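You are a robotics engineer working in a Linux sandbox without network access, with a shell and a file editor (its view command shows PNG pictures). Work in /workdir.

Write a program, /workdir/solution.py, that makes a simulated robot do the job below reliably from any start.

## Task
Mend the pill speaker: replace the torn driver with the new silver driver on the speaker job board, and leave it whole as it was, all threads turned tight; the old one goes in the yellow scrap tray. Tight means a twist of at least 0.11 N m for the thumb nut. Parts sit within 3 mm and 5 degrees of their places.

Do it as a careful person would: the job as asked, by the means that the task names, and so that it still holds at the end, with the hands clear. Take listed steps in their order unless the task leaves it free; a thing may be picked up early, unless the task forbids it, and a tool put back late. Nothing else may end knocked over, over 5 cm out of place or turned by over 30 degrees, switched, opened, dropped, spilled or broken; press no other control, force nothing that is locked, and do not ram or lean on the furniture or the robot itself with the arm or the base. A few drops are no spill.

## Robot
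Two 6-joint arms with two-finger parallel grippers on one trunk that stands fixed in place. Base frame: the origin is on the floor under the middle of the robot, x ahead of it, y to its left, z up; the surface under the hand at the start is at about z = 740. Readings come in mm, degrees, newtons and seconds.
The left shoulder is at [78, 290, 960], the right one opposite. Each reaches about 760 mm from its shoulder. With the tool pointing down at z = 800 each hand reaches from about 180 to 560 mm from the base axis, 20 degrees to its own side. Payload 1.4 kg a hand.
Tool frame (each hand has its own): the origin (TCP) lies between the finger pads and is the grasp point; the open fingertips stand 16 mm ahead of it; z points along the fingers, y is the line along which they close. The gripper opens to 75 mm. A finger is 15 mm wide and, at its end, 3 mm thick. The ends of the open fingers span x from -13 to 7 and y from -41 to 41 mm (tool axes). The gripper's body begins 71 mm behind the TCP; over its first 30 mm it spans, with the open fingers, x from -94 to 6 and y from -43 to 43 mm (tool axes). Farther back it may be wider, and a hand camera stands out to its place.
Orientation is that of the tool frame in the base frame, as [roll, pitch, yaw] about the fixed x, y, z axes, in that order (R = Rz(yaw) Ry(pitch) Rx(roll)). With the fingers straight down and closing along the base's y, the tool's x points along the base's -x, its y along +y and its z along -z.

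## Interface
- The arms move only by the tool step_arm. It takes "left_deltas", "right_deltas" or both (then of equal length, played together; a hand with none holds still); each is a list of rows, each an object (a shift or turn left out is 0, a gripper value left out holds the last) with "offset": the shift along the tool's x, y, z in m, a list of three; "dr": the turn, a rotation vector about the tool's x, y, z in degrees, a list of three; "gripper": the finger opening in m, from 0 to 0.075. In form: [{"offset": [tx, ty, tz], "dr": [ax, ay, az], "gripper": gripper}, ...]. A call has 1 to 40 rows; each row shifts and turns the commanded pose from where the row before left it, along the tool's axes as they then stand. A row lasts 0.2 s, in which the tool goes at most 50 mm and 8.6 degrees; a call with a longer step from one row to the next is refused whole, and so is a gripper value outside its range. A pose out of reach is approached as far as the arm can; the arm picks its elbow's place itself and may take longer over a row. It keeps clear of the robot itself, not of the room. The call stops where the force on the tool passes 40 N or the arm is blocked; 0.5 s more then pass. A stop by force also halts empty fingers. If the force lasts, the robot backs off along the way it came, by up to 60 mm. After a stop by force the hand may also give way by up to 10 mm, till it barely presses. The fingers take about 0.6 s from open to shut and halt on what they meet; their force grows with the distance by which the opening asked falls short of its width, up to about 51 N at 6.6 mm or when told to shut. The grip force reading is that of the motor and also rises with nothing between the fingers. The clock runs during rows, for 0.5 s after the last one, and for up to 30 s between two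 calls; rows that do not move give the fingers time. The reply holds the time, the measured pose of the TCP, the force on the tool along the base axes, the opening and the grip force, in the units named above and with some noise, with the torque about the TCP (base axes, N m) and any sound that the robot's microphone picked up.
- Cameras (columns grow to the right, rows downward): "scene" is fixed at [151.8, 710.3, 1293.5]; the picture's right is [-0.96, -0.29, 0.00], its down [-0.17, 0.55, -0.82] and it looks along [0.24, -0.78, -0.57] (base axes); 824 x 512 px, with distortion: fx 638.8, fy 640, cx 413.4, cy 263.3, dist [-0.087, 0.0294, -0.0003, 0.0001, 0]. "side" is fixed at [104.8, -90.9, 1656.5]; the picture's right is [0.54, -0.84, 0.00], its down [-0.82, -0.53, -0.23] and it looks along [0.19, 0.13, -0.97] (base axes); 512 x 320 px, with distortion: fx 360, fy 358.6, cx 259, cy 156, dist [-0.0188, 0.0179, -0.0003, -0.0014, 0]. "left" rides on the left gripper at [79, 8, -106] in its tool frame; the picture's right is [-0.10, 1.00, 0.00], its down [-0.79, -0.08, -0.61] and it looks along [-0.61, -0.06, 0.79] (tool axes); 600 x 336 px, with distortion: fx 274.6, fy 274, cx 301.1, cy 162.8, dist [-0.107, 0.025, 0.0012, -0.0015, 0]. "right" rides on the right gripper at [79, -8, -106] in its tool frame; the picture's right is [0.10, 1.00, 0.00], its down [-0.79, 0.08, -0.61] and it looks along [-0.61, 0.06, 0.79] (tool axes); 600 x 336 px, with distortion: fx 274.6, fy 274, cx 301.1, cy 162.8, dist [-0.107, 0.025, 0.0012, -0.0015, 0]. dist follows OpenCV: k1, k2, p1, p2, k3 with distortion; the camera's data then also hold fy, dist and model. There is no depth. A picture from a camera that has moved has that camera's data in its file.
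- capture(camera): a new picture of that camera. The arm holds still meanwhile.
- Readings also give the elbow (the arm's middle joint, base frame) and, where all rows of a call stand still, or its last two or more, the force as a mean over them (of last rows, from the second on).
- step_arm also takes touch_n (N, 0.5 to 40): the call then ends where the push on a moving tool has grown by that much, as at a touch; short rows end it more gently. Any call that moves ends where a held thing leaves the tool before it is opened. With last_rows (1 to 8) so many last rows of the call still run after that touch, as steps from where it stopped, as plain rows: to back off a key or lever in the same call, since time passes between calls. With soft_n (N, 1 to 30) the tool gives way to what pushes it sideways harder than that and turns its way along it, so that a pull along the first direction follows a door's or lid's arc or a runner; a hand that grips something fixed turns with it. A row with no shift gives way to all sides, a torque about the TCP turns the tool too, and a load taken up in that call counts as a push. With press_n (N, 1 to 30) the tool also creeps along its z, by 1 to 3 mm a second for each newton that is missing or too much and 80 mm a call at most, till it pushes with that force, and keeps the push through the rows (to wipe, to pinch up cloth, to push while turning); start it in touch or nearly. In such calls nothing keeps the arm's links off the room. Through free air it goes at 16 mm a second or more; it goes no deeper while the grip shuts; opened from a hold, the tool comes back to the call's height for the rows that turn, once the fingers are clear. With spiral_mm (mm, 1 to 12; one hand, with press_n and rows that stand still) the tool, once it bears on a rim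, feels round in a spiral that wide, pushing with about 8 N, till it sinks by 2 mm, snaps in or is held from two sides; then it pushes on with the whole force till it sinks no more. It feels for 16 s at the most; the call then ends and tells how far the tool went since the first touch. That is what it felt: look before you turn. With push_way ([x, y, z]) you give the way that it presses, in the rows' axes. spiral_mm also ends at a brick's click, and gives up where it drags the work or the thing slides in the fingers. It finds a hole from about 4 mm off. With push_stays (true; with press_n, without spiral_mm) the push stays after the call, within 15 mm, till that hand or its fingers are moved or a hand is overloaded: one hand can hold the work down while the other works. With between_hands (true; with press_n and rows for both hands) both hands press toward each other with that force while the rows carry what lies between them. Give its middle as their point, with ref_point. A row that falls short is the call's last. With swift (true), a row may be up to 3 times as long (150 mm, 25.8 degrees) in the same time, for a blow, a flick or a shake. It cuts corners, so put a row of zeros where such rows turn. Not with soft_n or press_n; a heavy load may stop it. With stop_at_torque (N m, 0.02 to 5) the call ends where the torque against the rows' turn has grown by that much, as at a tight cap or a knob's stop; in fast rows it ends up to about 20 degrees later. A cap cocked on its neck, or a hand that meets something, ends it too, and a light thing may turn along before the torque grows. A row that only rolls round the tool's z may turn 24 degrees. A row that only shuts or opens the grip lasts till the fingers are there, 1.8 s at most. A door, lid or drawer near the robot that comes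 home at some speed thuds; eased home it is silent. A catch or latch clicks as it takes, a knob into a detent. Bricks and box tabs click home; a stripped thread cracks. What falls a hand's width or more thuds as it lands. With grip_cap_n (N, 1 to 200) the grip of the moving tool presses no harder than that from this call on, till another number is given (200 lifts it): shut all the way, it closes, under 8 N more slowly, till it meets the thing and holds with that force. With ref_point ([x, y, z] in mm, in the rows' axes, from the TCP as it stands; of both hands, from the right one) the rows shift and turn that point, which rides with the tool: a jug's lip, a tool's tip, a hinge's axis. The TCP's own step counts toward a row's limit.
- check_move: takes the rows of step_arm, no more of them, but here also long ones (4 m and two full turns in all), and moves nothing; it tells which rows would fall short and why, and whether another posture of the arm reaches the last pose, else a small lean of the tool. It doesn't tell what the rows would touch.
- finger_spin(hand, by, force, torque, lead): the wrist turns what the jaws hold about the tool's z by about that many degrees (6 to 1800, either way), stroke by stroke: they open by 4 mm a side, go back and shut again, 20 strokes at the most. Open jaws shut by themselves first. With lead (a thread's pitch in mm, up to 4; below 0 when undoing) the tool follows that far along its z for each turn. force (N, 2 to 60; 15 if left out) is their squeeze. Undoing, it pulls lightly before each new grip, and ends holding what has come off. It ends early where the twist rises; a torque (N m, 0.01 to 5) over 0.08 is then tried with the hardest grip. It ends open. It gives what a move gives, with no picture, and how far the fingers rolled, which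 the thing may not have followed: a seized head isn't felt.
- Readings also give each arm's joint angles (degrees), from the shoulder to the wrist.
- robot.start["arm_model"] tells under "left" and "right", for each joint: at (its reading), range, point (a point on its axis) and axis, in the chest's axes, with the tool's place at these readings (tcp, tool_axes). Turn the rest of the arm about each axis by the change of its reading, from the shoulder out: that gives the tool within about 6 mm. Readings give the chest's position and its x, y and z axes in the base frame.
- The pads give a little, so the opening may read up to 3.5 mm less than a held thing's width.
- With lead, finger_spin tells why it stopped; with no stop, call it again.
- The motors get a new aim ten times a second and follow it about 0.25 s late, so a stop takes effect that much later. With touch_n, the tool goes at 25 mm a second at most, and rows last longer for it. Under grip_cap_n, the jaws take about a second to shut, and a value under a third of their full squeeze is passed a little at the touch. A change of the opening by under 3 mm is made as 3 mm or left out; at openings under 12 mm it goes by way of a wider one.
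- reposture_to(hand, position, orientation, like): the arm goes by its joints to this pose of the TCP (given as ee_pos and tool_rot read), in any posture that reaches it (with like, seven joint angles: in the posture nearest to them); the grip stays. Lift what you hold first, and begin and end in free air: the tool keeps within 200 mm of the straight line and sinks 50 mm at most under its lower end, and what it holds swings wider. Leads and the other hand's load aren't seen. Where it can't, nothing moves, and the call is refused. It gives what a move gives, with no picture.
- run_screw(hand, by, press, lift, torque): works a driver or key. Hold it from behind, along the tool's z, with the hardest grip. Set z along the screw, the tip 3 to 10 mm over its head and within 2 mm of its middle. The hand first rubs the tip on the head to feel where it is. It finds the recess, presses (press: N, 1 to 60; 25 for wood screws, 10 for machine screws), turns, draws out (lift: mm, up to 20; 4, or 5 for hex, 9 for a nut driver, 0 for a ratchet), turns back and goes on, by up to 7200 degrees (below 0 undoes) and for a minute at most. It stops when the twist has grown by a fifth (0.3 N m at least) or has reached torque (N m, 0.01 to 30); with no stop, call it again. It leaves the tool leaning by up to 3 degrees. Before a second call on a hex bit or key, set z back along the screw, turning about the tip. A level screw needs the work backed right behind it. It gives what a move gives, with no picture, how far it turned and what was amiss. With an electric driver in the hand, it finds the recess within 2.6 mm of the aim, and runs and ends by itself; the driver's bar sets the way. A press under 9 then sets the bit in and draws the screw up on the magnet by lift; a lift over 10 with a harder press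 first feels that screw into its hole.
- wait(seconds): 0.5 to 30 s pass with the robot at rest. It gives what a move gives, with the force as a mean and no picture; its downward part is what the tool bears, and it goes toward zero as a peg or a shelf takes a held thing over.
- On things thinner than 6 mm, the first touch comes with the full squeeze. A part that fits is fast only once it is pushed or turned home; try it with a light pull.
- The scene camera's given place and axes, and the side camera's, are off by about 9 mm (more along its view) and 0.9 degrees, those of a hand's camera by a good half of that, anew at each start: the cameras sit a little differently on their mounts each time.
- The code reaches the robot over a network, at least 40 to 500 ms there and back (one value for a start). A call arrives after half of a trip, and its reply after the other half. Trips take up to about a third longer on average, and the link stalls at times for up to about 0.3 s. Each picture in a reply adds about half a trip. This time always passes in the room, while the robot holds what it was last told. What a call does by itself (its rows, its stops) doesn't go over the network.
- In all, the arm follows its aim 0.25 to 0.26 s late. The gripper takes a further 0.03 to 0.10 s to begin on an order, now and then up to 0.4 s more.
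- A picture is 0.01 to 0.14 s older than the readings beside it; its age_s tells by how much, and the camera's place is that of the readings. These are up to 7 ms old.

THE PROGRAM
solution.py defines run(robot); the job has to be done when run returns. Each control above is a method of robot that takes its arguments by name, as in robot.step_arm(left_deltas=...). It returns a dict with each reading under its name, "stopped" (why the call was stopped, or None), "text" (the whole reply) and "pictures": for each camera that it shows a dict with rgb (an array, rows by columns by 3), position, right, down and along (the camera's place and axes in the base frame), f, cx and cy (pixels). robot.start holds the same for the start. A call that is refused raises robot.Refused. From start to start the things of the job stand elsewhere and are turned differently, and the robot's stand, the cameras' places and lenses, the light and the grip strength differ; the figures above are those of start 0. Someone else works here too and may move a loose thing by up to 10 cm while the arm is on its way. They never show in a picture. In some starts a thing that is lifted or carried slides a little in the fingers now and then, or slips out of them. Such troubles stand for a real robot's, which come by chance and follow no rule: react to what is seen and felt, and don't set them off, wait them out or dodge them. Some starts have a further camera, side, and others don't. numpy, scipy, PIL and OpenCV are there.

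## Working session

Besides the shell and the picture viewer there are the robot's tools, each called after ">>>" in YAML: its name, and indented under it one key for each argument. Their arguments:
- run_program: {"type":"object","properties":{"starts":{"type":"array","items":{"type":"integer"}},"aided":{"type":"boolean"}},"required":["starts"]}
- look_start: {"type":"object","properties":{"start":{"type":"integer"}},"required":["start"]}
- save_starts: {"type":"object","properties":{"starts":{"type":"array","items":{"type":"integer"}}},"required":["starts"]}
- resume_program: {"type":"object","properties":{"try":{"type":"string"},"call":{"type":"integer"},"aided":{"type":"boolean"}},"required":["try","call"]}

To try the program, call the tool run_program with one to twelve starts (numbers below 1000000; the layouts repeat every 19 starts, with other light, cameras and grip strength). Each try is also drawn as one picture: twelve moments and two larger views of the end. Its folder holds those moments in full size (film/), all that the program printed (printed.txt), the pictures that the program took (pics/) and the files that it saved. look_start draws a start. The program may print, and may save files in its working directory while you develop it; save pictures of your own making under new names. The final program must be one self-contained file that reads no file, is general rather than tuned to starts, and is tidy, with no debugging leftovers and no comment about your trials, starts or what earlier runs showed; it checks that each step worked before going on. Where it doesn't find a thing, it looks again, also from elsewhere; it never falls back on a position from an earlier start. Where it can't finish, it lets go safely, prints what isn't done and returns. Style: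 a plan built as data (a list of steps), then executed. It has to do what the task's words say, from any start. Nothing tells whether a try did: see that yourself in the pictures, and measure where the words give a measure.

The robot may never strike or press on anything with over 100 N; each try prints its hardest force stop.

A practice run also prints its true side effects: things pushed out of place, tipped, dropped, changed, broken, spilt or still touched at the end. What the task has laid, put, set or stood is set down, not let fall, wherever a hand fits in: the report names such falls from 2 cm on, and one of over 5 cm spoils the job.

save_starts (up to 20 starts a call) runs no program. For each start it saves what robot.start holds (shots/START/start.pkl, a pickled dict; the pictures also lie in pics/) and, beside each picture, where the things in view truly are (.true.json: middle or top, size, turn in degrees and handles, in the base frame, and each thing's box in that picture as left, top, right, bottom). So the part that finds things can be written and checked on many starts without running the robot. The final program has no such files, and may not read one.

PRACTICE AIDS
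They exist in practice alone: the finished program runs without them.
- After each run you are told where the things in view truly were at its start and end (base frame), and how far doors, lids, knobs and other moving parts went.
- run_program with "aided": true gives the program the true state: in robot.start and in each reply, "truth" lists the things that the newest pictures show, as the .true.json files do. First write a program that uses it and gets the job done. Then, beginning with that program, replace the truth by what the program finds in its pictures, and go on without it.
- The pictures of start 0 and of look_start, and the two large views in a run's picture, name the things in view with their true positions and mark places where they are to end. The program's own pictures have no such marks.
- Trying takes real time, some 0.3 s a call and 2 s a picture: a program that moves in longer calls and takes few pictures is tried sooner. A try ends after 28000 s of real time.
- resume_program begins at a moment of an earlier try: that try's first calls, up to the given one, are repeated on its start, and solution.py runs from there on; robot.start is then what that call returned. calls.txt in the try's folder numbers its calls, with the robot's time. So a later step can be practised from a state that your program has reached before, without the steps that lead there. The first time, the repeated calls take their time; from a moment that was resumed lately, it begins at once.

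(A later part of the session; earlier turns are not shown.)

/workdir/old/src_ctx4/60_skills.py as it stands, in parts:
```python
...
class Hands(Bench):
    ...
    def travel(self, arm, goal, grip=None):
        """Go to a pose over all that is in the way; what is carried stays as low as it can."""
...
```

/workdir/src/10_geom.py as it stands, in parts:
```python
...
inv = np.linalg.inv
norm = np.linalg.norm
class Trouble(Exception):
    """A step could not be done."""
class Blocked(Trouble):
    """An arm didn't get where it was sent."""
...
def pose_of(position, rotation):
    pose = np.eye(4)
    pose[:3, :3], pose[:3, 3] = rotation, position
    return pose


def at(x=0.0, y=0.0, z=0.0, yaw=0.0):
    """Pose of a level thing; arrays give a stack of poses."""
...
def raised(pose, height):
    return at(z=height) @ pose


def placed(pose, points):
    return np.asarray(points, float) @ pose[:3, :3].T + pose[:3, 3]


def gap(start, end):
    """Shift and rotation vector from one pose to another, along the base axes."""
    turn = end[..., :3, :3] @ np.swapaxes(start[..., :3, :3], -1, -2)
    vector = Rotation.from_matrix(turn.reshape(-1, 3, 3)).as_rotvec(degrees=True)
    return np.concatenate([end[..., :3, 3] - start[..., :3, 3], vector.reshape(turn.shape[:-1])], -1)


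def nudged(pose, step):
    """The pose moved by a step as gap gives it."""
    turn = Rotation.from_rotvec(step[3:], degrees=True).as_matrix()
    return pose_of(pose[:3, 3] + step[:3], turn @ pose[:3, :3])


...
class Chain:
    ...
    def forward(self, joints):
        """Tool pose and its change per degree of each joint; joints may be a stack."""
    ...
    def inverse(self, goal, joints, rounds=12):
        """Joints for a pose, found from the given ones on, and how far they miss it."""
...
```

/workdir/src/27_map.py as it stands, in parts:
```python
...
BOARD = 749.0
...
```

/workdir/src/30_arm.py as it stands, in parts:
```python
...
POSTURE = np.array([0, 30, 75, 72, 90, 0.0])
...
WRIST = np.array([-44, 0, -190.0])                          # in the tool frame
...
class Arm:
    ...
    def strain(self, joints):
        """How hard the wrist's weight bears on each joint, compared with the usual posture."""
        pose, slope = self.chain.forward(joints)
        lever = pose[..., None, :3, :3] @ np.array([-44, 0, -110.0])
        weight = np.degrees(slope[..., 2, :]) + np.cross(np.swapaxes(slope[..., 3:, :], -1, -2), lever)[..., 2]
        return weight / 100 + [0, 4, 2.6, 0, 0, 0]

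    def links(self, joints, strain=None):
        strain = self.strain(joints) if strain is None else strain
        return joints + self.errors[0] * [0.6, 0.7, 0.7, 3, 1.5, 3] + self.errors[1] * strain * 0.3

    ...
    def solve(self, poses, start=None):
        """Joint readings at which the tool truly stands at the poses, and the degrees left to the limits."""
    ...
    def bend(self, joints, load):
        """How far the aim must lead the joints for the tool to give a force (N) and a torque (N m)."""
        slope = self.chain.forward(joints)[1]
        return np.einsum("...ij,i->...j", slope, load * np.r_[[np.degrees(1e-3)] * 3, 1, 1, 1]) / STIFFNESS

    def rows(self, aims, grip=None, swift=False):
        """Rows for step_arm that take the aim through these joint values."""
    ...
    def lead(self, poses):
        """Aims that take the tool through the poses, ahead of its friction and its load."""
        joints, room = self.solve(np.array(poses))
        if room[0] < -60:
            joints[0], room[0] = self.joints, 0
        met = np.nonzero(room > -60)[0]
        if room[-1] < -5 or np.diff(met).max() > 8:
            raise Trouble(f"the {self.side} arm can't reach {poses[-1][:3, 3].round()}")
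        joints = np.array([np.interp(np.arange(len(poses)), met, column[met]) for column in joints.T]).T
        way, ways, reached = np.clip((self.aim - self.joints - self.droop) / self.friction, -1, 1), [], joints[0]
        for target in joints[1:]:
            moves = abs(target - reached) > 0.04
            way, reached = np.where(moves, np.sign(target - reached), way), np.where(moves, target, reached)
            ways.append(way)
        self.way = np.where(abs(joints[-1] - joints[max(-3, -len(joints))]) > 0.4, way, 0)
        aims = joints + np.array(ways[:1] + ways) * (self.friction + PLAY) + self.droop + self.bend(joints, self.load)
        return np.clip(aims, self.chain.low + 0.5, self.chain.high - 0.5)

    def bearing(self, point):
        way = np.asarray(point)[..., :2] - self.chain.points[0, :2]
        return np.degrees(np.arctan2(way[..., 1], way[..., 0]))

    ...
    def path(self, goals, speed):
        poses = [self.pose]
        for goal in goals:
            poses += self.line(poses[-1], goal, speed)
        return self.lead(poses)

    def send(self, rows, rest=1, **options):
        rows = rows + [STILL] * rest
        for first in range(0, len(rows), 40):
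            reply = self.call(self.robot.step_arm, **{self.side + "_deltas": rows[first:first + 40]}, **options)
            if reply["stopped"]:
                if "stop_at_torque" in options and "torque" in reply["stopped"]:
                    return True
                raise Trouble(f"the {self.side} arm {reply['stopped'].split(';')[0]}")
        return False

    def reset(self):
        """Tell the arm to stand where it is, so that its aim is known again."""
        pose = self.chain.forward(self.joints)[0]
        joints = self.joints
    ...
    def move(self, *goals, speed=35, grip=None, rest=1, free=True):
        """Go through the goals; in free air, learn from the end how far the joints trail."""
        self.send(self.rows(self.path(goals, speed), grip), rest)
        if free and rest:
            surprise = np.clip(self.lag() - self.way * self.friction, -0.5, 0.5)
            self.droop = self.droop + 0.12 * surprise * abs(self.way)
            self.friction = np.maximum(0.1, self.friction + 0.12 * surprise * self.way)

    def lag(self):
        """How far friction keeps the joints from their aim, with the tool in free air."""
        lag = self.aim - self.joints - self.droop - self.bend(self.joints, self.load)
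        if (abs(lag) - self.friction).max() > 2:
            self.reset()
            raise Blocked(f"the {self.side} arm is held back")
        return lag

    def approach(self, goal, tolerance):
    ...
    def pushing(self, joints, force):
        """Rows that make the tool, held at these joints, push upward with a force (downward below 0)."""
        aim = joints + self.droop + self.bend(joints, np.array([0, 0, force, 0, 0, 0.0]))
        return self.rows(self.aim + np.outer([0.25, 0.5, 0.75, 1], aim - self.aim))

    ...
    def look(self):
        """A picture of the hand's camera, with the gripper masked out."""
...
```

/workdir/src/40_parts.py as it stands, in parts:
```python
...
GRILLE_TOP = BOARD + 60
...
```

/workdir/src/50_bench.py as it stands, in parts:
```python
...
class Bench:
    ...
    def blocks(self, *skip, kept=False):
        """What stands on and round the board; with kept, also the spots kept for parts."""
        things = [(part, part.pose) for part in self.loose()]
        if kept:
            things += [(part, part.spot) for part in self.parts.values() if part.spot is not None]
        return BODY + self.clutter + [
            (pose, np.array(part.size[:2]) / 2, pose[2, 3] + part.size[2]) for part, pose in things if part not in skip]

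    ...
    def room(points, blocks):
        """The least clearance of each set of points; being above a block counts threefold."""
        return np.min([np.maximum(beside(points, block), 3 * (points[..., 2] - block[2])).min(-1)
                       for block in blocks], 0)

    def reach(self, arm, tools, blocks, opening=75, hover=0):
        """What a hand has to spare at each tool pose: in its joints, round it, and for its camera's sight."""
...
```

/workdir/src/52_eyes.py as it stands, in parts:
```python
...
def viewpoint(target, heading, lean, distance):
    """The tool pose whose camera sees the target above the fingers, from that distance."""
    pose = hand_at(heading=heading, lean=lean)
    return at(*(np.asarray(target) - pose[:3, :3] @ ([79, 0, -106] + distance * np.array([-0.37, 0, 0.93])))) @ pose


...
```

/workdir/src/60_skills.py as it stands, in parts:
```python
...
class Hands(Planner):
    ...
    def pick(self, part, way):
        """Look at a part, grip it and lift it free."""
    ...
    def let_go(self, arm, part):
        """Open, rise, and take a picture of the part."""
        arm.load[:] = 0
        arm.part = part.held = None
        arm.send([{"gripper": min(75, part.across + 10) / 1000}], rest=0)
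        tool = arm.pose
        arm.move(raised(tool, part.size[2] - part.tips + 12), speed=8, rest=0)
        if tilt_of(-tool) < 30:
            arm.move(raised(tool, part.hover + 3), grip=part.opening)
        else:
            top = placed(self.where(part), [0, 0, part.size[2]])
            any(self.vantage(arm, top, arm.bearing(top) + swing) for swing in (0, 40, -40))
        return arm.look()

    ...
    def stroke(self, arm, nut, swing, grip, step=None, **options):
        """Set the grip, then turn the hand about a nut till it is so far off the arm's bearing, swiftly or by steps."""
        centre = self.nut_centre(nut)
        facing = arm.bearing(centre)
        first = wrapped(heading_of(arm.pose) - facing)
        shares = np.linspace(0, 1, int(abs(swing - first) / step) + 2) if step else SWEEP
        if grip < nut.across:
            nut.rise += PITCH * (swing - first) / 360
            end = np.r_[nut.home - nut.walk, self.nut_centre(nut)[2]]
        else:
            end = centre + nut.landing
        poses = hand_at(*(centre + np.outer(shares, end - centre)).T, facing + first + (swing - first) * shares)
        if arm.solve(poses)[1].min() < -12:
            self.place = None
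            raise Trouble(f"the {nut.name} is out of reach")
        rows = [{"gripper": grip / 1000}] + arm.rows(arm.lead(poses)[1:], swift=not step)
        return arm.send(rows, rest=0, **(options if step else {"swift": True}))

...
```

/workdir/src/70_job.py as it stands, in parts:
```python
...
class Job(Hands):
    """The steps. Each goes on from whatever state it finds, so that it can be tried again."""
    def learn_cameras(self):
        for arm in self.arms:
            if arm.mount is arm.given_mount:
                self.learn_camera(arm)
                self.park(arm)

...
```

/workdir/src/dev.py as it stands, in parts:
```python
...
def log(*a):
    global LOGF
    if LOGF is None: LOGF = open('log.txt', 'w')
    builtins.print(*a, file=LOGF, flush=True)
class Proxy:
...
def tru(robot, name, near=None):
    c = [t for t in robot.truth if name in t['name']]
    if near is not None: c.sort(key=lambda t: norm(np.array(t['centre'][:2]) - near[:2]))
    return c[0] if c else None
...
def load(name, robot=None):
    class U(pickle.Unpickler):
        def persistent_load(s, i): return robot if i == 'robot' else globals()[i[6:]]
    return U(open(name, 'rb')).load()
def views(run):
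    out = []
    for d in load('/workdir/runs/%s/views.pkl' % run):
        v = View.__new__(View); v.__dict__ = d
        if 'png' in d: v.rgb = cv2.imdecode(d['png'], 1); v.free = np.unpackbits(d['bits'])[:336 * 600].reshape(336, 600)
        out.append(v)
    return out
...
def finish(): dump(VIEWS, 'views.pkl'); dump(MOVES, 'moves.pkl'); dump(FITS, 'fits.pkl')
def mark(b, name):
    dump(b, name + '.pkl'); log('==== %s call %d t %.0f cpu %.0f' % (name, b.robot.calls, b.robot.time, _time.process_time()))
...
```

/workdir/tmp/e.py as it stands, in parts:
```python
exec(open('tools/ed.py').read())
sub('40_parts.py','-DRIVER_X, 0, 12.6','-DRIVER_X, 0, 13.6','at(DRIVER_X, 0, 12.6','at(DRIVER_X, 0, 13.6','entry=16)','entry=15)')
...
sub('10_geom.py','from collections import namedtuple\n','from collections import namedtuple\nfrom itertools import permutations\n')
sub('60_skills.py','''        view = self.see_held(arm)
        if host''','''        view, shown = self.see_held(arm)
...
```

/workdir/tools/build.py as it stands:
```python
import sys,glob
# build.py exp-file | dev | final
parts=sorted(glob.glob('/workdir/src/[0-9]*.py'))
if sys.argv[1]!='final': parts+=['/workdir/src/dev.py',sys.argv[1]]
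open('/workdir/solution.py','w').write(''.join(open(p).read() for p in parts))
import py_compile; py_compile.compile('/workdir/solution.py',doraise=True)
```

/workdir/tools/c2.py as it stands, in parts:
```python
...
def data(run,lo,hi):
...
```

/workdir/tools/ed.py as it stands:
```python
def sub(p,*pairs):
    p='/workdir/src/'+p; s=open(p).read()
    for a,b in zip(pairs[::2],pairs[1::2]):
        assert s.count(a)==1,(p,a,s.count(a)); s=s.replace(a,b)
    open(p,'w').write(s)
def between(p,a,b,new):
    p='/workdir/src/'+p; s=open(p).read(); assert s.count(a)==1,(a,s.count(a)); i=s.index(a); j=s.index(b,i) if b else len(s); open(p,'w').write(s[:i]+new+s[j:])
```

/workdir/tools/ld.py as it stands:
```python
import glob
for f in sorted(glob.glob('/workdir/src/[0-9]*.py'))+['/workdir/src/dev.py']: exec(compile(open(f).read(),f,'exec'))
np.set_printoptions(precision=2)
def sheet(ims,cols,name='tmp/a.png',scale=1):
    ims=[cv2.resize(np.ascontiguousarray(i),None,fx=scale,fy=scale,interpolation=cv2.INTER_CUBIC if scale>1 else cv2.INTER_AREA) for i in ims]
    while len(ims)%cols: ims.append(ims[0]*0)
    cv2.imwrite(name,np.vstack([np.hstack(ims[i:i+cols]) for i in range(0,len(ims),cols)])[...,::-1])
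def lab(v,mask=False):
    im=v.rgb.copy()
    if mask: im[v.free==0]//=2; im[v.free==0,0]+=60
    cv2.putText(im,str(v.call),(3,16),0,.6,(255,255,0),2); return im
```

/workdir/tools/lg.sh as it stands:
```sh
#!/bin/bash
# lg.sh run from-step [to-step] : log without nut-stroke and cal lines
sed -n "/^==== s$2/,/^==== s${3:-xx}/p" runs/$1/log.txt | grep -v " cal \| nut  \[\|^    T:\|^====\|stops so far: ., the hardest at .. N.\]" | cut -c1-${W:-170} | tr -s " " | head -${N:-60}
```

```bash
cd /workdir && cat > tools/c3.py <<'E'
import sys
__name__='x'
exec(open('tools/c2.py').read())
for run,lo,hi in (('034_start1',30,73),('034_start3',30,46)):
    b,S=data(run,lo,hi); arm=b.left; print(run)
    for side,J,T,G,seen,W in S:
        tool=G@inv(seen)@inv(arm.mount)
        L=arm.chain.inverse(tool,J)[0]
        wr=(tool@np.r_[WRIST,1]-arm.chain.forward(J)[0]@np.r_[WRIST,1])[:3]
        print(J.round(),'d',L-J,'wrist',wr,'trail',T)
E
python tools/c3.py; python - <<'E'
import pickle
s=pickle.load(open('/workdir/shots/1/start.pkl','rb'))
for k,v in s['arm_model']['left'].items(): print(k,v)
E
```

```text
034_start1
[25. 46. 57. 54. 90. -0.] d [-0.78  5.01 -7.8   7.92 -0.39 -2.29] wrist [12.52  1.74 -6.62] trail [ 0.04  0.04 -0.01  0.03  0.06  0.03]
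[25. 55. 42. 72. 90. -0.] d [-0.41  4.53 -7.37  8.03  0.04 -2.04] wrist [ 6.08  1.1  -5.86] trail [ 0.17  0.04 -0.02  0.03 -0.06  0.03]
[ 23.  53.  55.  61.  80. -50.] d [-0.3   4.81 -7.69  8.14 -0.02 -2.04] wrist [ 9.03 -0.87 -6.22] trail [-0.14 -0.04  0.02 -0.03 -0.06 -0.03]
[ 20.  57.  39.  77.  75. -83.] d [ 0.28  3.82 -6.17  7.57  0.2  -1.67] wrist [ 1.82 -3.36 -5.26] trail [-0.17  0.04 -0.02  0.03 -0.06 -0.03]
[ 20.  34.  87.  33.  76. -30.] d [-0.95  4.34 -5.5   6.4  -0.55 -2.25] wrist [14.99  2.69 -8.88] trail [ 0.1  -0.04  0.02 -0.03  0.06  0.03]
[27. 53. 52. 52. 98. 26.] d [-0.66  4.79 -7.74  8.08 -0.31 -2.17] wrist [10.06  1.59 -6.71] trail [ 0.14  0.04 -0.02  0.03  0.06  0.03]
[16. 60. 42. 74. 90. 75.] d [ 0.21  5.62 -9.4   9.43  0.15 -1.78] wrist [ 4.94 -3.43 -6.58] trail [-0.09 -0.04  0.   -0.02 -0.06  0.03]
[ 30.  45.  62.  56. 109.  60.] d [-1.18  5.12 -7.55  7.37 -0.46 -2.63] wrist [15.49  2.93 -7.87] trail [ 0.07 -0.04 -0.02 -0.03  0.06 -0.03]
[28. 21. 85. 69. 92. 27.] d [-1.49  4.16 -4.77  5.27 -0.46 -3.39] wrist [16.71  2.75 -5.  ] trail [-0.08  0.04 -0.02 -0.02  0.06  0.03]
[50. 14. 94. 57. 90. -1.] d [-2.94  2.84 -2.39  4.63 -0.63 -4.24] wrist [19.08  6.26 -6.44] trail [ 0.14 -0.04  0.02 -0.03 -0.06 -0.03]
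[25. 46. 58. 54. 90.  0.] d [-0.88  5.08 -7.91  7.97 -0.5  -2.33] wrist [13.21  2.36 -6.62] trail [-0.02  0.04 -0.02  0.03  0.06  0.03]
[25. 56. 42. 72. 90. -0.] d [-0.23  4.75 -7.88  8.38 -0.01 -1.93] wrist [ 5.59 -0.34 -5.48] trail [ 0.05  0.04 -0.02  0.02 -0.06 -0.03]
[ 23.  53.  55.  60.  81. -50.] d [-0.32  4.87 -7.72  8.15 -0.07 -2.05] wrist [ 9.2  -0.72 -6.6 ] trail [-0.17 -0.04  0.02 -0.03 -0.06 -0.03]
[ 20.  57.  40.  76.  76. -82.] d [ 0.21  3.92 -6.39  7.73  0.14 -1.71] wrist [ 2.26 -2.85 -5.08] trail [-0.17  0.04 -0.02  0.03 -0.06 -0.03]
[ 20.  34.  87.  32.  76. -30.] d [-0.93  4.38 -5.55  6.42 -0.51 -2.23] wrist [15.1   2.52 -8.85] trail [ 0.17 -0.04  0.02 -0.03  0.06  0.03]
[27. 53. 52. 52. 98. 27.] d [-0.68  4.78 -7.78  8.12 -0.32 -2.2 ] wrist [10.03  1.85 -6.51] trail [ 0.16  0.04 -0.02  0.03  0.06  0.03]
[16. 61. 40. 75. 90. 76.] d [ 0.23  5.66 -9.42  9.43  0.17 -1.73] wrist [ 4.45 -3.51 -6.97] trail [-0.04 -0.04  0.02 -0.03 -0.06  0.03]
[ 30.  46.  61.  57. 109.  61.] d [-1.11  5.11 -7.59  7.33 -0.43 -2.64] wrist [15.02  2.49 -7.65] trail [ 0.05 -0.04  0.02 -0.03  0.06 -0.03]
034_start3
[26. 47. 54. 69. 90.  0.] d [-0.1   1.59 -2.41  2.03  0.99 -0.2 ] wrist [ 3.44 -1.21 -2.01] trail [ 0.15  0.04 -0.02  0.03  0.06  0.03]
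[25. 44. 67. 60. 90.  0.] d [ 0.3   1.11 -1.24  1.27  1.25 -0.16] wrist [ 1.23 -3.84 -3.12] trail [-0.17 -0.04  0.02 -0.03 -0.06  0.03]
[ 27.  58.  43.  77.  89. -46.] d [-0.05  1.67 -2.75  1.96  1.2   0.03] wrist [ 2.58 -1.33 -1.87] trail [ 0.12  0.04 -0.02  0.03  0.06 -0.03]
[ 19.  51.  53.  75.  74. -87.] d [ 0.35  1.12 -1.66  1.32  1.27  0.09] wrist [ 1.28 -4.11 -1.56] trail [-0.07  0.04 -0.02  0.03 -0.06 -0.03]
[ 19.  30.  94.  33.  74. -32.] d [ 0.04  0.9  -0.77  0.92  1.1  -0.18] wrist [ 2.07 -1.47 -2.9 ] trail [ 0.17 -0.04  0.02 -0.03  0.06  0.03]
[27. 47. 63. 51. 97. 25.] d [-0.07  1.05 -1.39  1.51  1.08 -0.27] wrist [ 2.29 -0.99 -2.4 ] trail [ 0.1   0.04 -0.02  0.03  0.06  0.03]
[16. 54. 53. 73. 89. 73.] d [ 0.35  1.24 -1.72  1.59  1.04 -0.07] wrist [ 1.45 -3.94 -2.53] trail [-0.08 -0.04  0.02 -0.03 -0.06  0.03]
[ 29.  41.  70.  56. 108.  58.] d [-0.05  1.2  -1.29  1.39  1.05 -0.13] wrist [ 2.68 -1.54 -3.6 ] trail [ 0.12 -0.04  0.02 -0.03  0.06 -0.03]
[ 34.  50.  60.  69.  94. -91.] d [ 0.    1.33 -1.54  1.37  1.47  0.01] wrist [ 2.1  -2.15 -3.94] trail [ 0.17 -0.04  0.02 -0.03  0.06 -0.03]
at [27.92, 9.49, 0.01, 95.51, 74.52, 90.23, 27.28]
range [[-148.0, 173.0], [-88.0, 118.0], [0.0, 0.0], [2.0, 175.0], [-88.0, 88.0], [2.0, 178.0], [-118.0, 118.0]]
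point [[60.0, 300.0, -40.9], [77.7, 290.6, 0.0], [77.7, 290.6, 0.0], [116.1, 270.2, 260.4], [339.0, 152.2, 254.9], [374.4, 133.4, 181.3], [339.9, 151.9, 145.6]]
axis [[0.0, 0.0, -1.0], [0.4682, 0.8836, 0.0], [0.0, 0.0, 0.0], [0.4682, 0.8836, 0.0], [0.4682, 0.8836, 0.0], [0.8836, -0.4681, 0.0084], [-0.0093, 0.0004, 1.0]]
slides [False, False, False, False, False, False, False]
tcp [297.1, 152.3, 14.2]
tool_axes [[-0.9999, 0.011, -0.0094], [0.011, 0.9999, -0.0003], [0.0093, -0.0004, -1.0]]
```

```bash
cd /workdir && cat > tools/c4.py <<'E'
import sys,copy
__name__='x'
exec(open('tools/c2.py').read())
def fk(ch,L,geo):
    # geo: per joint 6-dof perturbation applied after the joint (at its point)
    ang=np.radians(L-ch.zero)[...,None,None]; pose=np.eye(4)
    for k,tw in enumerate(ch.twists):
        a=ang[...,k,:,:]
        P=pose_of(ch.points[k],np.eye(3))
        pose=pose@P@nudged(np.eye(4),geo[k])@inv(P)@(np.eye(4)+np.sin(a)*tw+(1-np.cos(a))*(tw@tw))
    return pose@ch.tool
def gfit(b,S,side,label,truth=True,**sc):
    arm=b.left if side=='left' else b.right
    S=[s for s in S if s[0]==side]
    J,T,G,seen,W=[np.array(c) for c in list(zip(*S))[1:]]
    st=arm.strain(J)
    size=dict(off=6,sag=6,gain=6,quad=6,base=6,mount=6,geo=36,tcp=3,top=3)
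    sc.setdefault('off',5); sc.setdefault('top',.1 if truth else 100)
    keys=[k for k in size if k in sc]; idx=np.cumsum([0]+[size[k] for k in keys])
    def un(v):
        d={k:np.zeros(size[k]) for k in size}
        for i,k in enumerate(keys): d[k]=v[idx[i]:idx[i+1]]*sc[k]
        return d
    def miss(v):
        d=un(v); u=np.radians(J-POSTURE)
        L=J+d['off']+d['sag']*st+d['gain']*u+d['quad']*u*u-T
        base=at(400,0,800)@nudged(np.eye(4),d['base'])@inv(at(400,0,800))
        tools=base@fk(arm.chain,L,d['geo'].reshape(6,6))
        tools[:,:3,:3]=Rotation.from_rotvec(d['tcp'],degrees=True).as_matrix()@tools[:,:3,:3]
        tops=at(*d['top'][:2])@G@at(yaw=d['top'][2])
        r=(W@gap(seen,inv(tools@nudged(arm.mount,d['mount']))@tops)[...,None]).ravel()
        return np.r_[r,v]
    r=least_squares(miss,np.zeros(idx[-1])); m=miss(r.x)[:6*len(J)]; d=un(r.x)
    print(' ',label,'worst %.1f rms %.2f'%(abs(m).max(),m.std()),*[f'{k} {d[k]}' for k in keys])
    return m.reshape(-1,6),J
if len(sys.argv)==1:
  for run,lo,hi in (('034_start1',30,102),('034_start3',30,108)):
    b,S=data(run,lo,hi); print(run,len(S))
    gfit(b,S,'left','off')
    gfit(b,S,'left','gain',gain=5)
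    gfit(b,S,'left','sag',sag=5)
    gfit(b,S,'left','mount',mount=np.array([5,5,5,2,2,2]))
    gfit(b,S,'left','tcp',tcp=5)
    gfit(b,S,'left','base',base=np.array([20,20,20,3,3,3]))
    gfit(b,S,'left','geo',geo=np.tile([3,3,3,.5,.5,.5],6))
E
python tools/c4.py
```

```text
034_start1 28
  off worst 23.7 rms 5.32 off [-0.44  3.58 -5.13  6.71  0.17 -0.86] top [-1.38  0.49  1.12]
  gain worst 8.0 rms 3.06 off [ 0.92  5.07 -6.88  7.51  0.01 -1.53] gain [-3.26 -1.79 -0.32  0.32  0.04 -0.12] top [-0.02 -0.06  0.54]
  sag worst 23.2 rms 4.60 off [-0.31  4.78 -6.83  8.04  0.49 -0.78] sag [ 0.    0.7  -2.12  2.41  3.54  0.13] top [-0.5  0.1  1. ]
  mount worst 22.3 rms 4.90 off [-0.33  2.71 -5.55  7.68  0.24 -0.8 ] mount [-0.14  0.61  8.91 -0.08  0.22 -0.09] top [-1.21  0.41  1.16]
  tcp worst 21.7 rms 5.21 off [-0.    3.15 -4.36  5.85  1.22 -1.89] tcp [-0.86  1.17  1.52] top [-0.98  0.28  1.3 ]
  base worst 15.6 rms 3.97 off [-0.4   2.22 -6.16 11.13  0.65 -1.57] base [ 15.11  -8.54 -14.52  -1.46  -1.44  -0.53] top [-0.  0. -0.]
  geo worst 4.7 rms 1.71 off [ 2.04  3.13 -4.52  7.14  0.35 -0.28] geo [ 20.93  -1.65   0.47  -0.33  -0.68  -0.02 -11.36   8.1    0.22  -1.12   0.63  -0.04   0.27   1.93  -7.61  -0.02  -0.04   1.58   4.67  -0.38   0.86  -0.11   0.14   1.15   1.27   1.32  -0.85   0.05
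   0.06  -1.61  -0.64  -2.22  -2.68   0.07   0.05  -0.  ] top [-0.02  0.    0.07]
034_start3 35
  off worst 10.2 rms 2.43 off [-0.01  0.82 -0.91  1.13  0.93 -0.28] top [-0.71  0.33 -0.05]
  gain worst 6.7 rms 1.48 off [ 0.52  1.3  -1.57  1.26  0.89 -0.27] gain [-1.24 -0.59 -0.41 -1.11 -0.34 -0.05] top [-0.12  0.06 -0.01]
  sag worst 10.6 rms 2.16 off [ 0.01  0.95 -1.17  1.23  0.97 -0.32] sag [-0.    0.04 -0.79 -0.15  0.65  0.18] top [-0.6   0.29 -0.12]
  mount worst 10.0 rms 2.35 off [ 0.02  0.98 -0.79  0.91  0.93 -0.33] mount [ 0.17  0.39 -1.7   0.03 -0.05 -0.07] top [-0.74  0.35 -0.05]
  tcp worst 9.1 rms 2.19 off [-0.12  0.95 -1.09  1.39  0.45 -0.82] tcp [ 0.34 -0.52  0.57] top [-0.86  0.39  0.01]
  base worst 9.4 rms 1.58 off [-0.27  2.61  0.44  0.1   0.65 -0.22] base [ 6.68 -4.12 17.58 -0.46 -2.09 -0.2 ] top [-0.  0. -0.]
  geo worst 4.1 rms 0.89 off [ 0.06  1.69 -0.34  0.4   0.76 -0.58] geo [ 8.85 -4.67 -0.75  0.06 -0.99 -0.   -5.83  1.25 -0.9  -0.55  0.17  0.   -0.31 -0.24 -1.9   0.02 -0.01  0.3   1.05 -0.61  0.04  0.26 -0.07  0.03 -0.93 -0.07  3.63  0.02  0.04  0.21 -0.84  0.26  1.98
  0.03  0.1  -0.01] top [-0.01  0.01 -0.01]
```

```bash
cd /workdir && cat > tools/c5.py <<'E'
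import sys
sys.argv=['x','y']
exec(open('tools/c4.py').read())
for run,lo,hi in (('034_start1',30,102),('034_start3',30,108)):
    b,S=data(run,lo,hi); print(run,len(S))
    arm=b.left
    for side,J,T,G,seen,W in S[:10]:
        tool=G@inv(seen)@inv(arm.mount); read=arm.chain.forward(J-T)[0]
        print(J.round(),'tcp',read[:3,3].round(),'true-read',gap(read,tool))
    gfit(b,S,'left','gain+sag',gain=5,sag=3)
    gfit(b,S,'left','gain+quad',gain=5,quad=3)
    gfit(b,S,'left','gain+base',gain=5,base=np.array([20,20,20,3,3,3]))
    gfit(b,S,'left','gain+tcp',gain=5,tcp=5)
    m,J=gfit(b,S,'left','gain+mount',gain=5,mount=np.array([5,5,5,2,2,2]))
    print(np.c_[J.round(),m][:10])
E
python tools/c5.py
```

```text
034_start1 28
[25. 46. 57. 54. 90. -0.] tcp [527.  81. 904.] true-read [-3.04  9.56 -9.11  2.61  4.51 -1.49]
[25. 55. 42. 72. 90. -0.] tcp [502.  93. 893.] true-read [-9.98  8.5  -4.48  2.43  4.64 -1.76]
[ 23.  53.  55.  61.  80. -50.] tcp [525. 112. 858.] true-read [-5.54  7.26 -6.18  2.07  4.41 -1.59]
[ 20.  57.  39.  77.  75. -83.] tcp [547. 127. 892.] true-read [-13.08   4.19  -6.4    1.88   4.47  -1.74]
[ 20.  34.  87.  33.  76. -30.] tcp [505. 121. 869.] true-read [ -0.22   7.6  -12.15   1.91   4.25  -1.31]
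[27. 53. 52. 52. 98. 26.] tcp [542.  58. 876.] true-read [-6.3   9.5  -9.59  2.92  4.67 -1.55]
[16. 60. 42. 74. 90. 75.] tcp [535. 115. 861.] true-read [-13.85   3.68  -5.73   1.73   5.33  -1.86]
[ 30.  45.  62.  56. 109.  60.] tcp [508.  67. 886.] true-read [-0.99 11.48 -9.59  2.94  4.91 -1.43]
[28. 21. 85. 69. 92. 27.] tcp [361. 126. 954.] true-read [ 2.53 10.7  -2.47  1.95  4.38 -1.79]
[50. 14. 94. 57. 90. -1.] tcp [291.  30. 953.] true-read [ 7.69 19.02 -6.11  3.87  3.16 -1.52]
  gain+sag worst 8.1 rms 2.95 off [ 0.91  5.2  -7.33  7.97  0.02 -1.53] sag [-0.    0.62 -1.48  1.56 19.59 -0.01] gain [ -3.25  -0.55  -0.37  -0.19 -10.33  -0.1 ] top [-0.01 -0.06  0.54]
  gain+quad worst 7.5 rms 2.65 off [ 1.33  5.11 -7.01  7.41 -0.11 -1.61] gain [-4.88 -1.76 -0.12  1.02 -0.26 -0.08] quad [ 1.27 -0.88  1.74  2.03  2.73  0.06] top [-0.09 -0.03  0.58]
  gain+base worst 8.1 rms 3.04 off [ 1.16  4.62 -6.81  7.29  0.23 -1.34] gain [-3.28 -2.   -0.45  0.28  0.18 -0.12] base [-2.22  3.33 -2.61  0.03  0.66 -0.6 ] top [ 0. -0.  0.]
  gain+tcp worst 8.5 rms 3.01 off [ 1.11  5.11 -6.92  7.58  0.63 -1.2 ] gain [-3.32 -1.83 -0.23  0.35  0.08 -0.1 ] tcp [-0.57  0.21 -0.45] top [-0.05 -0.03  0.39]
  gain+mount worst 7.8 rms 2.91 off [ 1.08  5.4  -7.44  8.14  0.14 -1.68] gain [-3.6  -1.78 -0.05  0.26 -1.05 -0.  ] mount [ 0.66  0.52  1.06  0.29 -0.56  0.1 ] top [-0.08 -0.    0.32]
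[[ 25.    46.    57.    54.    90.    -0.     3.61   2.32   0.78   0.9    0.14  -0.2 ]
 [ 25.    55.    42.    72.    90.    -0.    -6.15  -0.79  -0.89   1.95  -0.02   1.98]
 [ 23.    53.    55.    61.    80.   -50.     2.37   0.9   -0.68   0.75   1.07   0.09]
 [ 20.    57.    39.    77.    75.   -83.    -1.65   4.25   3.73   1.54   1.04  -0.17]
 [ 20.    34.    87.    33.    76.   -30.     4.24  -5.41  -7.76  -2.49   2.04  -0.97]
 [ 27.    53.    52.    52.    98.    26.    -3.1    0.17  -2.34   2.39  -0.14   1.59]
 [ 16.    60.    42.    74.    90.    75.     0.97  -4.16  -1.97   3.1    2.63   0.19]
 [ 30.    45.    62.    56.   109.    60.    -2.05   2.3    6.62   1.62  -0.76  -0.63]
 [ 28.    21.    85.    69.    92.    27.     2.57   5.93   3.45  -1.72  -1.72  -2.81]
 [ 50.    14.    94.    57.    90.    -1.     0.76  -4.28   3.5   -3.61  -3.83   6.3 ]]
034_start3 35
[26. 47. 54. 69. 90.  0.] tcp [481. 101. 907.] true-read [ 0.68  2.74 -1.95  1.5   0.68 -0.04]
[25. 44. 67. 60. 90.  0.] tcp [464. 108. 876.] true-read [ 0.18  2.7  -2.58  1.54  0.47 -0.08]
[ 27.  58.  43.  77.  89. -46.] tcp [495. 113. 868.] true-read [ 1.3   2.82 -1.01  1.54  0.26 -0.04]
[ 19.  51.  53.  75.  74. -87.] tcp [514. 140. 879.] true-read [ 0.13  1.28 -1.98  1.42  0.41 -0.21]
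[ 19.  30.  94.  33.  74. -32.] tcp [474. 133. 862.] true-read [-0.11  2.01 -3.85  1.39  0.54  0.09]
[27. 47. 63. 51. 97. 25.] tcp [508.  71. 870.] true-read [ 0.04  3.66 -2.96  1.6   0.57  0.1 ]
[16. 54. 53. 73. 89. 73.] tcp [502. 127. 861.] true-read [-1.1   1.01 -2.79  1.24  0.75 -0.32]
[ 29.  41.  70.  56. 108.  58.] tcp [479.  82. 884.] true-read [ 0.16  3.09 -3.29  1.61  0.58  0.01]
[ 34.  50.  60.  69.  94. -91.] tcp [489.  82. 866.] true-read [ 1.11  2.73 -2.18  1.89  0.09 -0.19]
[ 0. 18. 90. 72. 90. -0.] tcp [369. 299. 954.] true-read [ 0.81 -1.48 -1.7   0.4   0.56 -0.19]
  gain+sag worst 6.5 rms 1.42 off [ 0.51  1.24 -1.6   1.38  0.91 -0.3 ] sag [-0.    0.3  -1.08  0.57  0.25  0.11] gain [-1.19  0.2  -0.25 -0.8  -0.42 -0.05] top [-0.12  0.06 -0.06]
  gain+quad worst 6.1 rms 1.42 off [ 0.46  1.3  -1.55  1.27  0.88 -0.3 ] gain [-0.96 -0.4  -0.3  -1.62 -0.3  -0.04] quad [-0.29 -0.41 -0.05 -1.23  0.14  0.01] top [-0.11  0.06 -0.04]
  gain+base worst 2.9 rms 0.91 off [-0.08  1.09 -0.04  1.19  0.63 -0.21] gain [-0.47 -0.33 -0.83 -1.2  -0.55 -0.05] base [ 7.12 -4.27  4.15 -0.16 -1.53 -0.26] top [-0.  0. -0.]
  gain+tcp worst 4.8 rms 1.17 off [ 0.33  1.64 -2.02  1.73  0.25 -0.65] gain [-1.19 -0.85 -0.39 -1.03 -0.39 -0.05] tcp [ 0.51 -0.68  0.31] top [-0.15  0.07 -0.02]
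  gain+mount worst 6.7 rms 1.45 off [ 0.55  1.43 -1.45  1.11  0.87 -0.3 ] gain [-1.28 -0.65 -0.41 -0.93 -0.25 -0.03] mount [ 0.    0.26 -1.26  0.   -0.08 -0.04] top [-0.11  0.05 -0.02]
[[ 26.    47.    54.    69.    90.     0.    -0.24   0.64  -0.92   0.97   0.6    0.73]
 [ 25.    44.    67.    60.    90.     0.    -0.67  -1.32   0.42   0.05   1.04   1.4 ]
 [ 27.    58.    43.    77.    89.   -46.     1.7    0.76  -0.91   1.77   0.89  -0.14]
 [ 19.    51.    53.    75.    74.   -87.     0.01   1.     0.09   1.57   0.35  -0.57]
 [ 19.    30.    94.    33.    74.   -32.    -0.29  -0.44   1.16  -1.02   1.39   2.78]
 [ 27.    47.    63.    51.    97.    25.     0.03   1.1    0.75  -0.57   0.62   1.42]
 [ 16.    54.    53.    73.    89.    73.    -0.5   -0.82  -0.56   0.07   0.95  -0.72]
 [ 29.    41.    70.    56.   108.    58.    -0.22  -1.55   0.59  -0.79   0.29   0.99]
 [ 34.    50.    60.    69.    94.   -91.    -0.92  -0.05   1.24   2.57  -1.78   0.13]
 [  0.    18.    90.    72.    90.    -0.    -1.12   5.08  -2.08  -1.29  -0.23  -6.71]]
```

```bash
cd /workdir && N=90 W=190 tools/lg.sh 034_start2 12 14; python - <<'E'
exec(open('tools/ld.py').read())
vs=views('034_start2')
print([v for v in vs if v.call==399][0].truth[:12])
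E
```

```text
# put the gasket back
 reallot c385 t905
 -> 20 cpu 0.0
 fit c385 t905 gasket
 pick c385 t905 gasket left ease 17
 c387 l gasket [328.8 330.9 748.5] 178.4 d [ 0.6 0.2 -0.1 -0. 0.3 -0. ] ag 0.89
 c392 l gasket (held) [329.3 331.6 748.4] 178.2 d [ 0.2 -0. 0.1 -0.2 0. -0.2] ag 0.82
 insert c393 t923 left [ 0. 0. 35.7] 0
 c395 l gasket (held) [341.8 127.7 823.5] 103.0 d [ 0.1 0.4 1. -0.2 0.4 -0.3] ag 0.68
 c395 l speaker [399.7 150.2 748.5] 103.8 d [-0.8 -1.5 -0.5 0.1 -0.1 0.1] ag 0.77
 c399 l gasket (held) [398.8 150.4 807.8] 104.2 d [-0.3 0.8 -0.2 0. -0.3 0.3] ag 0.81
 c405 l gasket [398. 148. 790.] 105.6 d [-1.7 -2.1 5.8 4.5 0.6 1.8] ag 0.60
 TROUBLE the gasket doesn't sit right @ _run_code:88/<module>:75/put_in:1816/fit:1567
 regroup c405 t947
 search c409 t953 speaker
 -> False cpu 6.7 [399.7 150.2 748.5] 104
 search c434 t1015 grille
 c436 r grille [ 304.1 -121.1 746.1] 44.0 d [-0.3 -0.7 -2.9 -0.5 0.6 -0. ] ag 0.00
 -> True cpu 0.2 [ 304.1 -121.1 746.1] 44
 search c436 t1019 first nut
 -> True cpu 0.1 [489.4 88.6 748.8] -91
 search c439 t1026 second nut
 -> True cpu 0.1 [282.5 -25.2 748.8] -151
 search c442 t1033 plate
 -> True cpu 1.8 [490.7 235.7 748.5] 88
 search c445 t1040 gasket
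 -> True cpu 1.7 [397.8 150.4 794.3] 106
 search c447 t1045 torn driver
 -> True cpu 0.5 [ 452.5 -120.7 749.4] 16
 survey c450 t1053
 reallot c472 t1092
 -> 20 cpu 0.0
 fit c472 t1092 gasket
 pick c472 t1092 gasket left ease 20
 c475 l gasket [398.4 150.9 794.8] 105.3 d [ 0.6 0.5 0.6 0.2 0.2 -0.3] ag 0.85
 c479 l gasket (held) [398. 150.6 794.2] 105.3 d [ 0.1 -0. -0.5 0.2 -0.2 -0.1] ag 0.89
 insert c480 t1112 left [ 0. 0. 35.7] 0
 c482 l gasket (held) [342.1 125.6 822.3] 104.0 d [ 0.1 -0.6 -0.2 -0.5 0.2 -0. ] ag 0.73
 c482 l speaker [400. 151.2 748.6] 104.0 d [ 0.3 1. -0.4 0. -0.1 0.3] ag 0.74
 c485 l gasket (held) [400.1 152.5 808.9] 104.3 d [-0.2 1.2 0.4 0.3 -0.1 0.1] ag 0.82
 c491 l gasket [399.9 150.2 792. ] 104.5 d [ 0. -0.9 7.7 5.7 0.9 0.5] ag 0.74
 TROUBLE the gasket doesn't sit right @ _run_code:88/<module>:75/put_in:1816/fit:1567
 regroup c491 t1132
 search c495 t1138 speaker
 -> False cpu 7.7 [400. 151.2 748.6] 104
 search c520 t1201 grille
 c522 r grille [ 303.4 -119.9 746. ] 44.2 d [-0.7 1.2 -3. -0.4 0.6 0.2] ag 0.00
 -> True cpu 0.2 [ 303.4 -119.9 746. ] 44
 search c522 t1205 first nut
 -> True cpu 0.1 [489.5 88.5 748.9] -91
 search c525 t1212 second nut
 -> True cpu 0.1 [283.7 -26.4 748.9] -151
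 search c528 t1219 plate
 -> True cpu 2.4 [490.6 236. 748.4] 88
 search c531 t1226 gasket
 -> True cpu 2.2 [399.4 150.6 794.9] 105
 search c533 t1232 torn driver
 -> True cpu 0.6 [ 452.5 -120.9 749.4] 16
 survey c536 t1240
 reallot c558 t1279
 -> 20 cpu 0.0
 fit c558 t1279 gasket
 pick c558 t1279 gasket left ease 20
 c561 l gasket [399.5 150.9 795.3] 104.5 d [ 0.1 0.3 0.3 0.1 0.2 -1. ] ag 0.96
 c565 l gasket (held) [400.6 151.4 795.1] 104.1 d [-0.1 0.7 -0.4 -0.2 -0.5 -0.4] ag 0.84
 insert c566 t1298 left [ 0. 0. 35.7] 0
 c568 l gasket (held) [342.5 124.4 821.4] 103.8 d [ 0.2 -0.9 -0.8 -0.6 -0.3 -0.1] ag 0.73
 c568 l speaker [400.1 151. 748.7] 104.1 d [ 0.1 -0.2 -0.3 0.1 -0.1 0.1] ag 0.73
 c574 l gasket (held) [400.3 151.7 807.8] 104.1 d [-0.2 1.2 0.4 0.4 -0.3 0.1] ag 0.82
 c580 l gasket [401.3 152.5 786.8] 103.9 d [ 1.3 1.5 2.5 0.5 1.1 -0.2] ag 0.82
# put the clamp plate back
 reallot c580 t1325
 -> 20 cpu 0.0
 fit c580 t1325 plate
 pick c580 t1325 plate left ease 20
 c582 l plate [491.5 236.6 748.5] 88.3 d [ 0.9 0.6 0.1 0.1 -0.2 0. ] ag 0.66
 c586 l plate (held) [491.7 236.7 748.2] 88.4 d [ 0. -0.3 0.1 0.2 -0.4 0.1] ag 0.77
 insert c587 t1340 left [ 0. 0. 40.7] 0
 c589 l plate (held) [437.5 159.5 820.5] 104.0 d [-0.1 0.1 0.1 0.1 -0.4 0. ] ag 0.75
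 c589 l speaker [402.1 152.1 750.2] 103.7 d [ 2. 1.1 1.2 -0. -0.1 -0.4] ag 0.52
 c594 l plate (held) [401.9 152.5 808.2] 103.9 d [ 0.2 -0. -0.2 0. -0.2 -0. ] ag 0.77
 c600 l plate [402.5 152.3 789.3] 103.8 d [ 0.4 0.2 -1.6 0.1 -0.7 0.1] ag 0.63
[{'name': 'pill speaker housing', 'centre': [401.0, 148.0, 776.0], 'size': [230.0, 58.0, 55.0], 'yaw': -76.0, 'tilt': 0, 'foot_top_z': [749.0, 804.0]}, {'name': 'silver driver', 'centre': [389.0, 195.0, 775.0], 'size': [46.0, 46.0, 25.0], 'yaw': 13.0, 'tilt': 0, 'foot_top_z': [762.0, 787.0]}, {'name': 'silver driver', 'centre': [412.0, 102.0, 775.0], 'size': [46.0, 46.0, 25.0], 'yaw': -76.0, 'tilt': 0, 'foot_top_z': [762.0, 787.0]}, {'name': 'driver gasket', 'centre': [399.0, 147.0, 811.0], 'size': [212.0, 50.0, 5.0], 'yaw': -76.0, 'tilt': 1, 'foot_top_z': [806.0, 815.0]}, {'name': 'clamp plate', 'centre': [491.0, 233.0, 755.0], 'size': [212.0, 50.0, 13.0], 'yaw': -92.0, 'tilt': 0, 'foot_top_z': [749.0, 762.0]}, {'name': 'thumb nut', 'centre': [489.0, 86.0, 754.0], 'size': [21.0, 21.0, 10.0], 'yaw': 8.0, 'tilt': 0, 'foot_top_z': [749.0, 759.0]}, {'name': 'thumb nut', 'centre': [285.0, -27.0, 754.0], 'size': [21.0, 21.0, 10.0], 'yaw': -85.0, 'tilt': 0, 'foot_top_z': [749.0, 759.0]}, {'name': 'pill speaker grille', 'centre': [306.0, -122.0, 768.0], 'size': [230.0, 58.0, 38.0], 'yaw': -136.0, 'tilt': 0, 'foot_top_z': [749.0, 787.0]}, {'name': 'torn driver', 'centre': [455.0, -122.0, 766.0], 'size': [46.0, 46.0, 25.0], 'yaw': -164.0, 'tilt': 0, 'foot_top_z': [753.0, 778.0]}, {'name': 'yellow scrap tray', 'top': [454.0, -115.0, 753.0], 'size': [90.0, 76.0], 'yaw': -135.0}, {'name': 'speaker job board', 'centre': [359.0, 43.0, 744.0], 'size': [660.0, 330.0, 9.0], 'yaw': -92.0, 'tilt': 0, 'foot_top_z': [740.0, 749.0]}, {'name': 'parts rest',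 'centre': [264.0, 46.0, 756.0], 'size': [60.0, 116.0, 14.0], 'yaw': -92.0, 'tilt': 0, 'foot_top_z': [749.0, 763.0]}]
```

```bash
cd /workdir && python - <<'E'
exec(open('tools/ed.py').read())
sub('30_arm.py',
'''        if room[-1] < -5 or np.diff(met).max() > 8:
            raise Trouble(f"the {self.side} arm can't reach {poses[-1][:3, 3].round()}")
        joints = np.array([np.interp(np.arange(len(poses)), met, column[met]) for column in joints.T]).T
''','''        joints = np.array([np.interp(np.arange(len(poses)), met, column[met]) for column in joints.T]).T
        astray = (self.base @ self.chain.forward(self.links(joints))[0] - poses)[:, :3, 3]
        if room[-1] < -5 or astray[:, 2].min() < -15 or norm(astray, axis=1).max() > 80:
            raise Trouble(f"the {self.side} arm can't reach {poses[-1][:3, 3].round()}")
''',
'''                raise Trouble(f"the {self.side} arm {reply['stopped'].split(';')[0]}")
        return False
''','''                raise Trouble(f"the {self.side} arm {reply['stopped'].split(';')[0]}")
        if abs(self.aim - self.joints)[[0, 5]].max() > 12:
            self.aim, self.unsure = self.joints, True
            raise Trouble(f"the {self.side} arm fell short of its rows")
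        return False
''',
'''        if free and rest:
            surprise = np.clip(self.lag() - self.way * self.friction, -0.5, 0.5)
''','''        if free and rest and self.followed(goals[-1]):
            surprise = np.clip(self.lag() - self.way * self.friction, -0.5, 0.5)
''',
'''        lag = self.aim - self.joints - self.droop - self.bend(self.joints, self.load)
        if (abs(lag) - self.friction).max() > 2:
            self.reset()
            raise Blocked(f"the {self.side} arm is held back")
        return lag
''','''        return self.aim - self.joints - self.droop - self.bend(self.joints, self.load)

    def followed(self, goal, again=True):
        """Whether the joints are near their aim. If not, and the goal is close, it is tried once more."""
        if (abs(self.lag()) - self.friction).max() < 2:
            return True
        self.reset()
        if not again or norm(gap(goal, self.pose)[:3]) > 25:
            raise Blocked(f"the {self.side} arm is held back")
        self.send(self.rows(self.path([goal], 8)))
        self.followed(goal, again=False)
        return False
''',
'''            self.lag()
            miss = gap(goal, self.pose)
''','''            if not self.followed(goal):
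                continue
            miss = gap(goal, self.pose)
''')
sub('60_skills.py',
'''        arm.send([{"gripper": min(75, part.across + 10) / 1000}], rest=0)
''','''        arm.send(arm.pushing(arm.joints, 0) + [{"gripper": min(75, part.across + 10) / 1000}], rest=0)
''',
'''        rows = [{"gripper": grip / 1000}] + arm.rows(arm.lead(poses)[1:], swift=not step)
''','''        rows, arm.unsure = [{"gripper": grip / 1000}] + arm.rows(arm.lead(poses)[1:], swift=not step), True
''')
E
cat > exp/e22.py <<'E'
def run(robot):
    b = Job(Proxy(robot)); rng = np.random.default_rng(1)
    b.learn_cameras()
    b.robot.capture(camera='scene'); t = tru(b.robot, 'grille')
    b.speaker.pose = at(*t['centre'][:2], BOARD, t['yaw']); top = raised(b.speaker.pose, 60)
    try:
        for arm in b.arms:
            poses = []
            for _ in range(3000):
                target = placed(top, [rng.uniform(-30, 30), rng.uniform(-30, 30), 0])
                p = viewpoint(target, arm.bearing(target) + rng.uniform(-110, 110), rng.uniform(-15, 42), rng.uniform(140, 290))
                p = p @ pose_of(0, Rotation.from_euler('x', rng.uniform(-15, 15), degrees=True).as_matrix())
                if p[2, 3] > GRILLE_TOP + 50: poses.append(p)
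            poses = np.array(poses); poses = poses[b.reach(arm, poses, b.blocks()) > 6]
            if len(poses) < 20: continue
            J = arm.solve(poses)[0] / [0.5, 1, 1, 1, 1, 4]; pick = [0]
            while len(pick) < min(36, len(poses)): pick.append(norm(J[:, None] - J[pick], axis=2).min(1).argmax())
            order = [pick.pop(0)]
            while pick: k = min(pick, key=lambda k: norm((J[k] - J[order[-1]]) * [1, 1, 1, 1, 1, 4])); pick.remove(k); order.append(k)
            for k in order:
                try: b.travel(arm, poses[k], grip=75); arm.look()
                except Trouble as e: log('skip', e)
    except Exception: log(traceback.format_exc())
    mark(b, 'end'); finish()
E
python tools/build.py exp/e22.py
```

```text
(no output)
```

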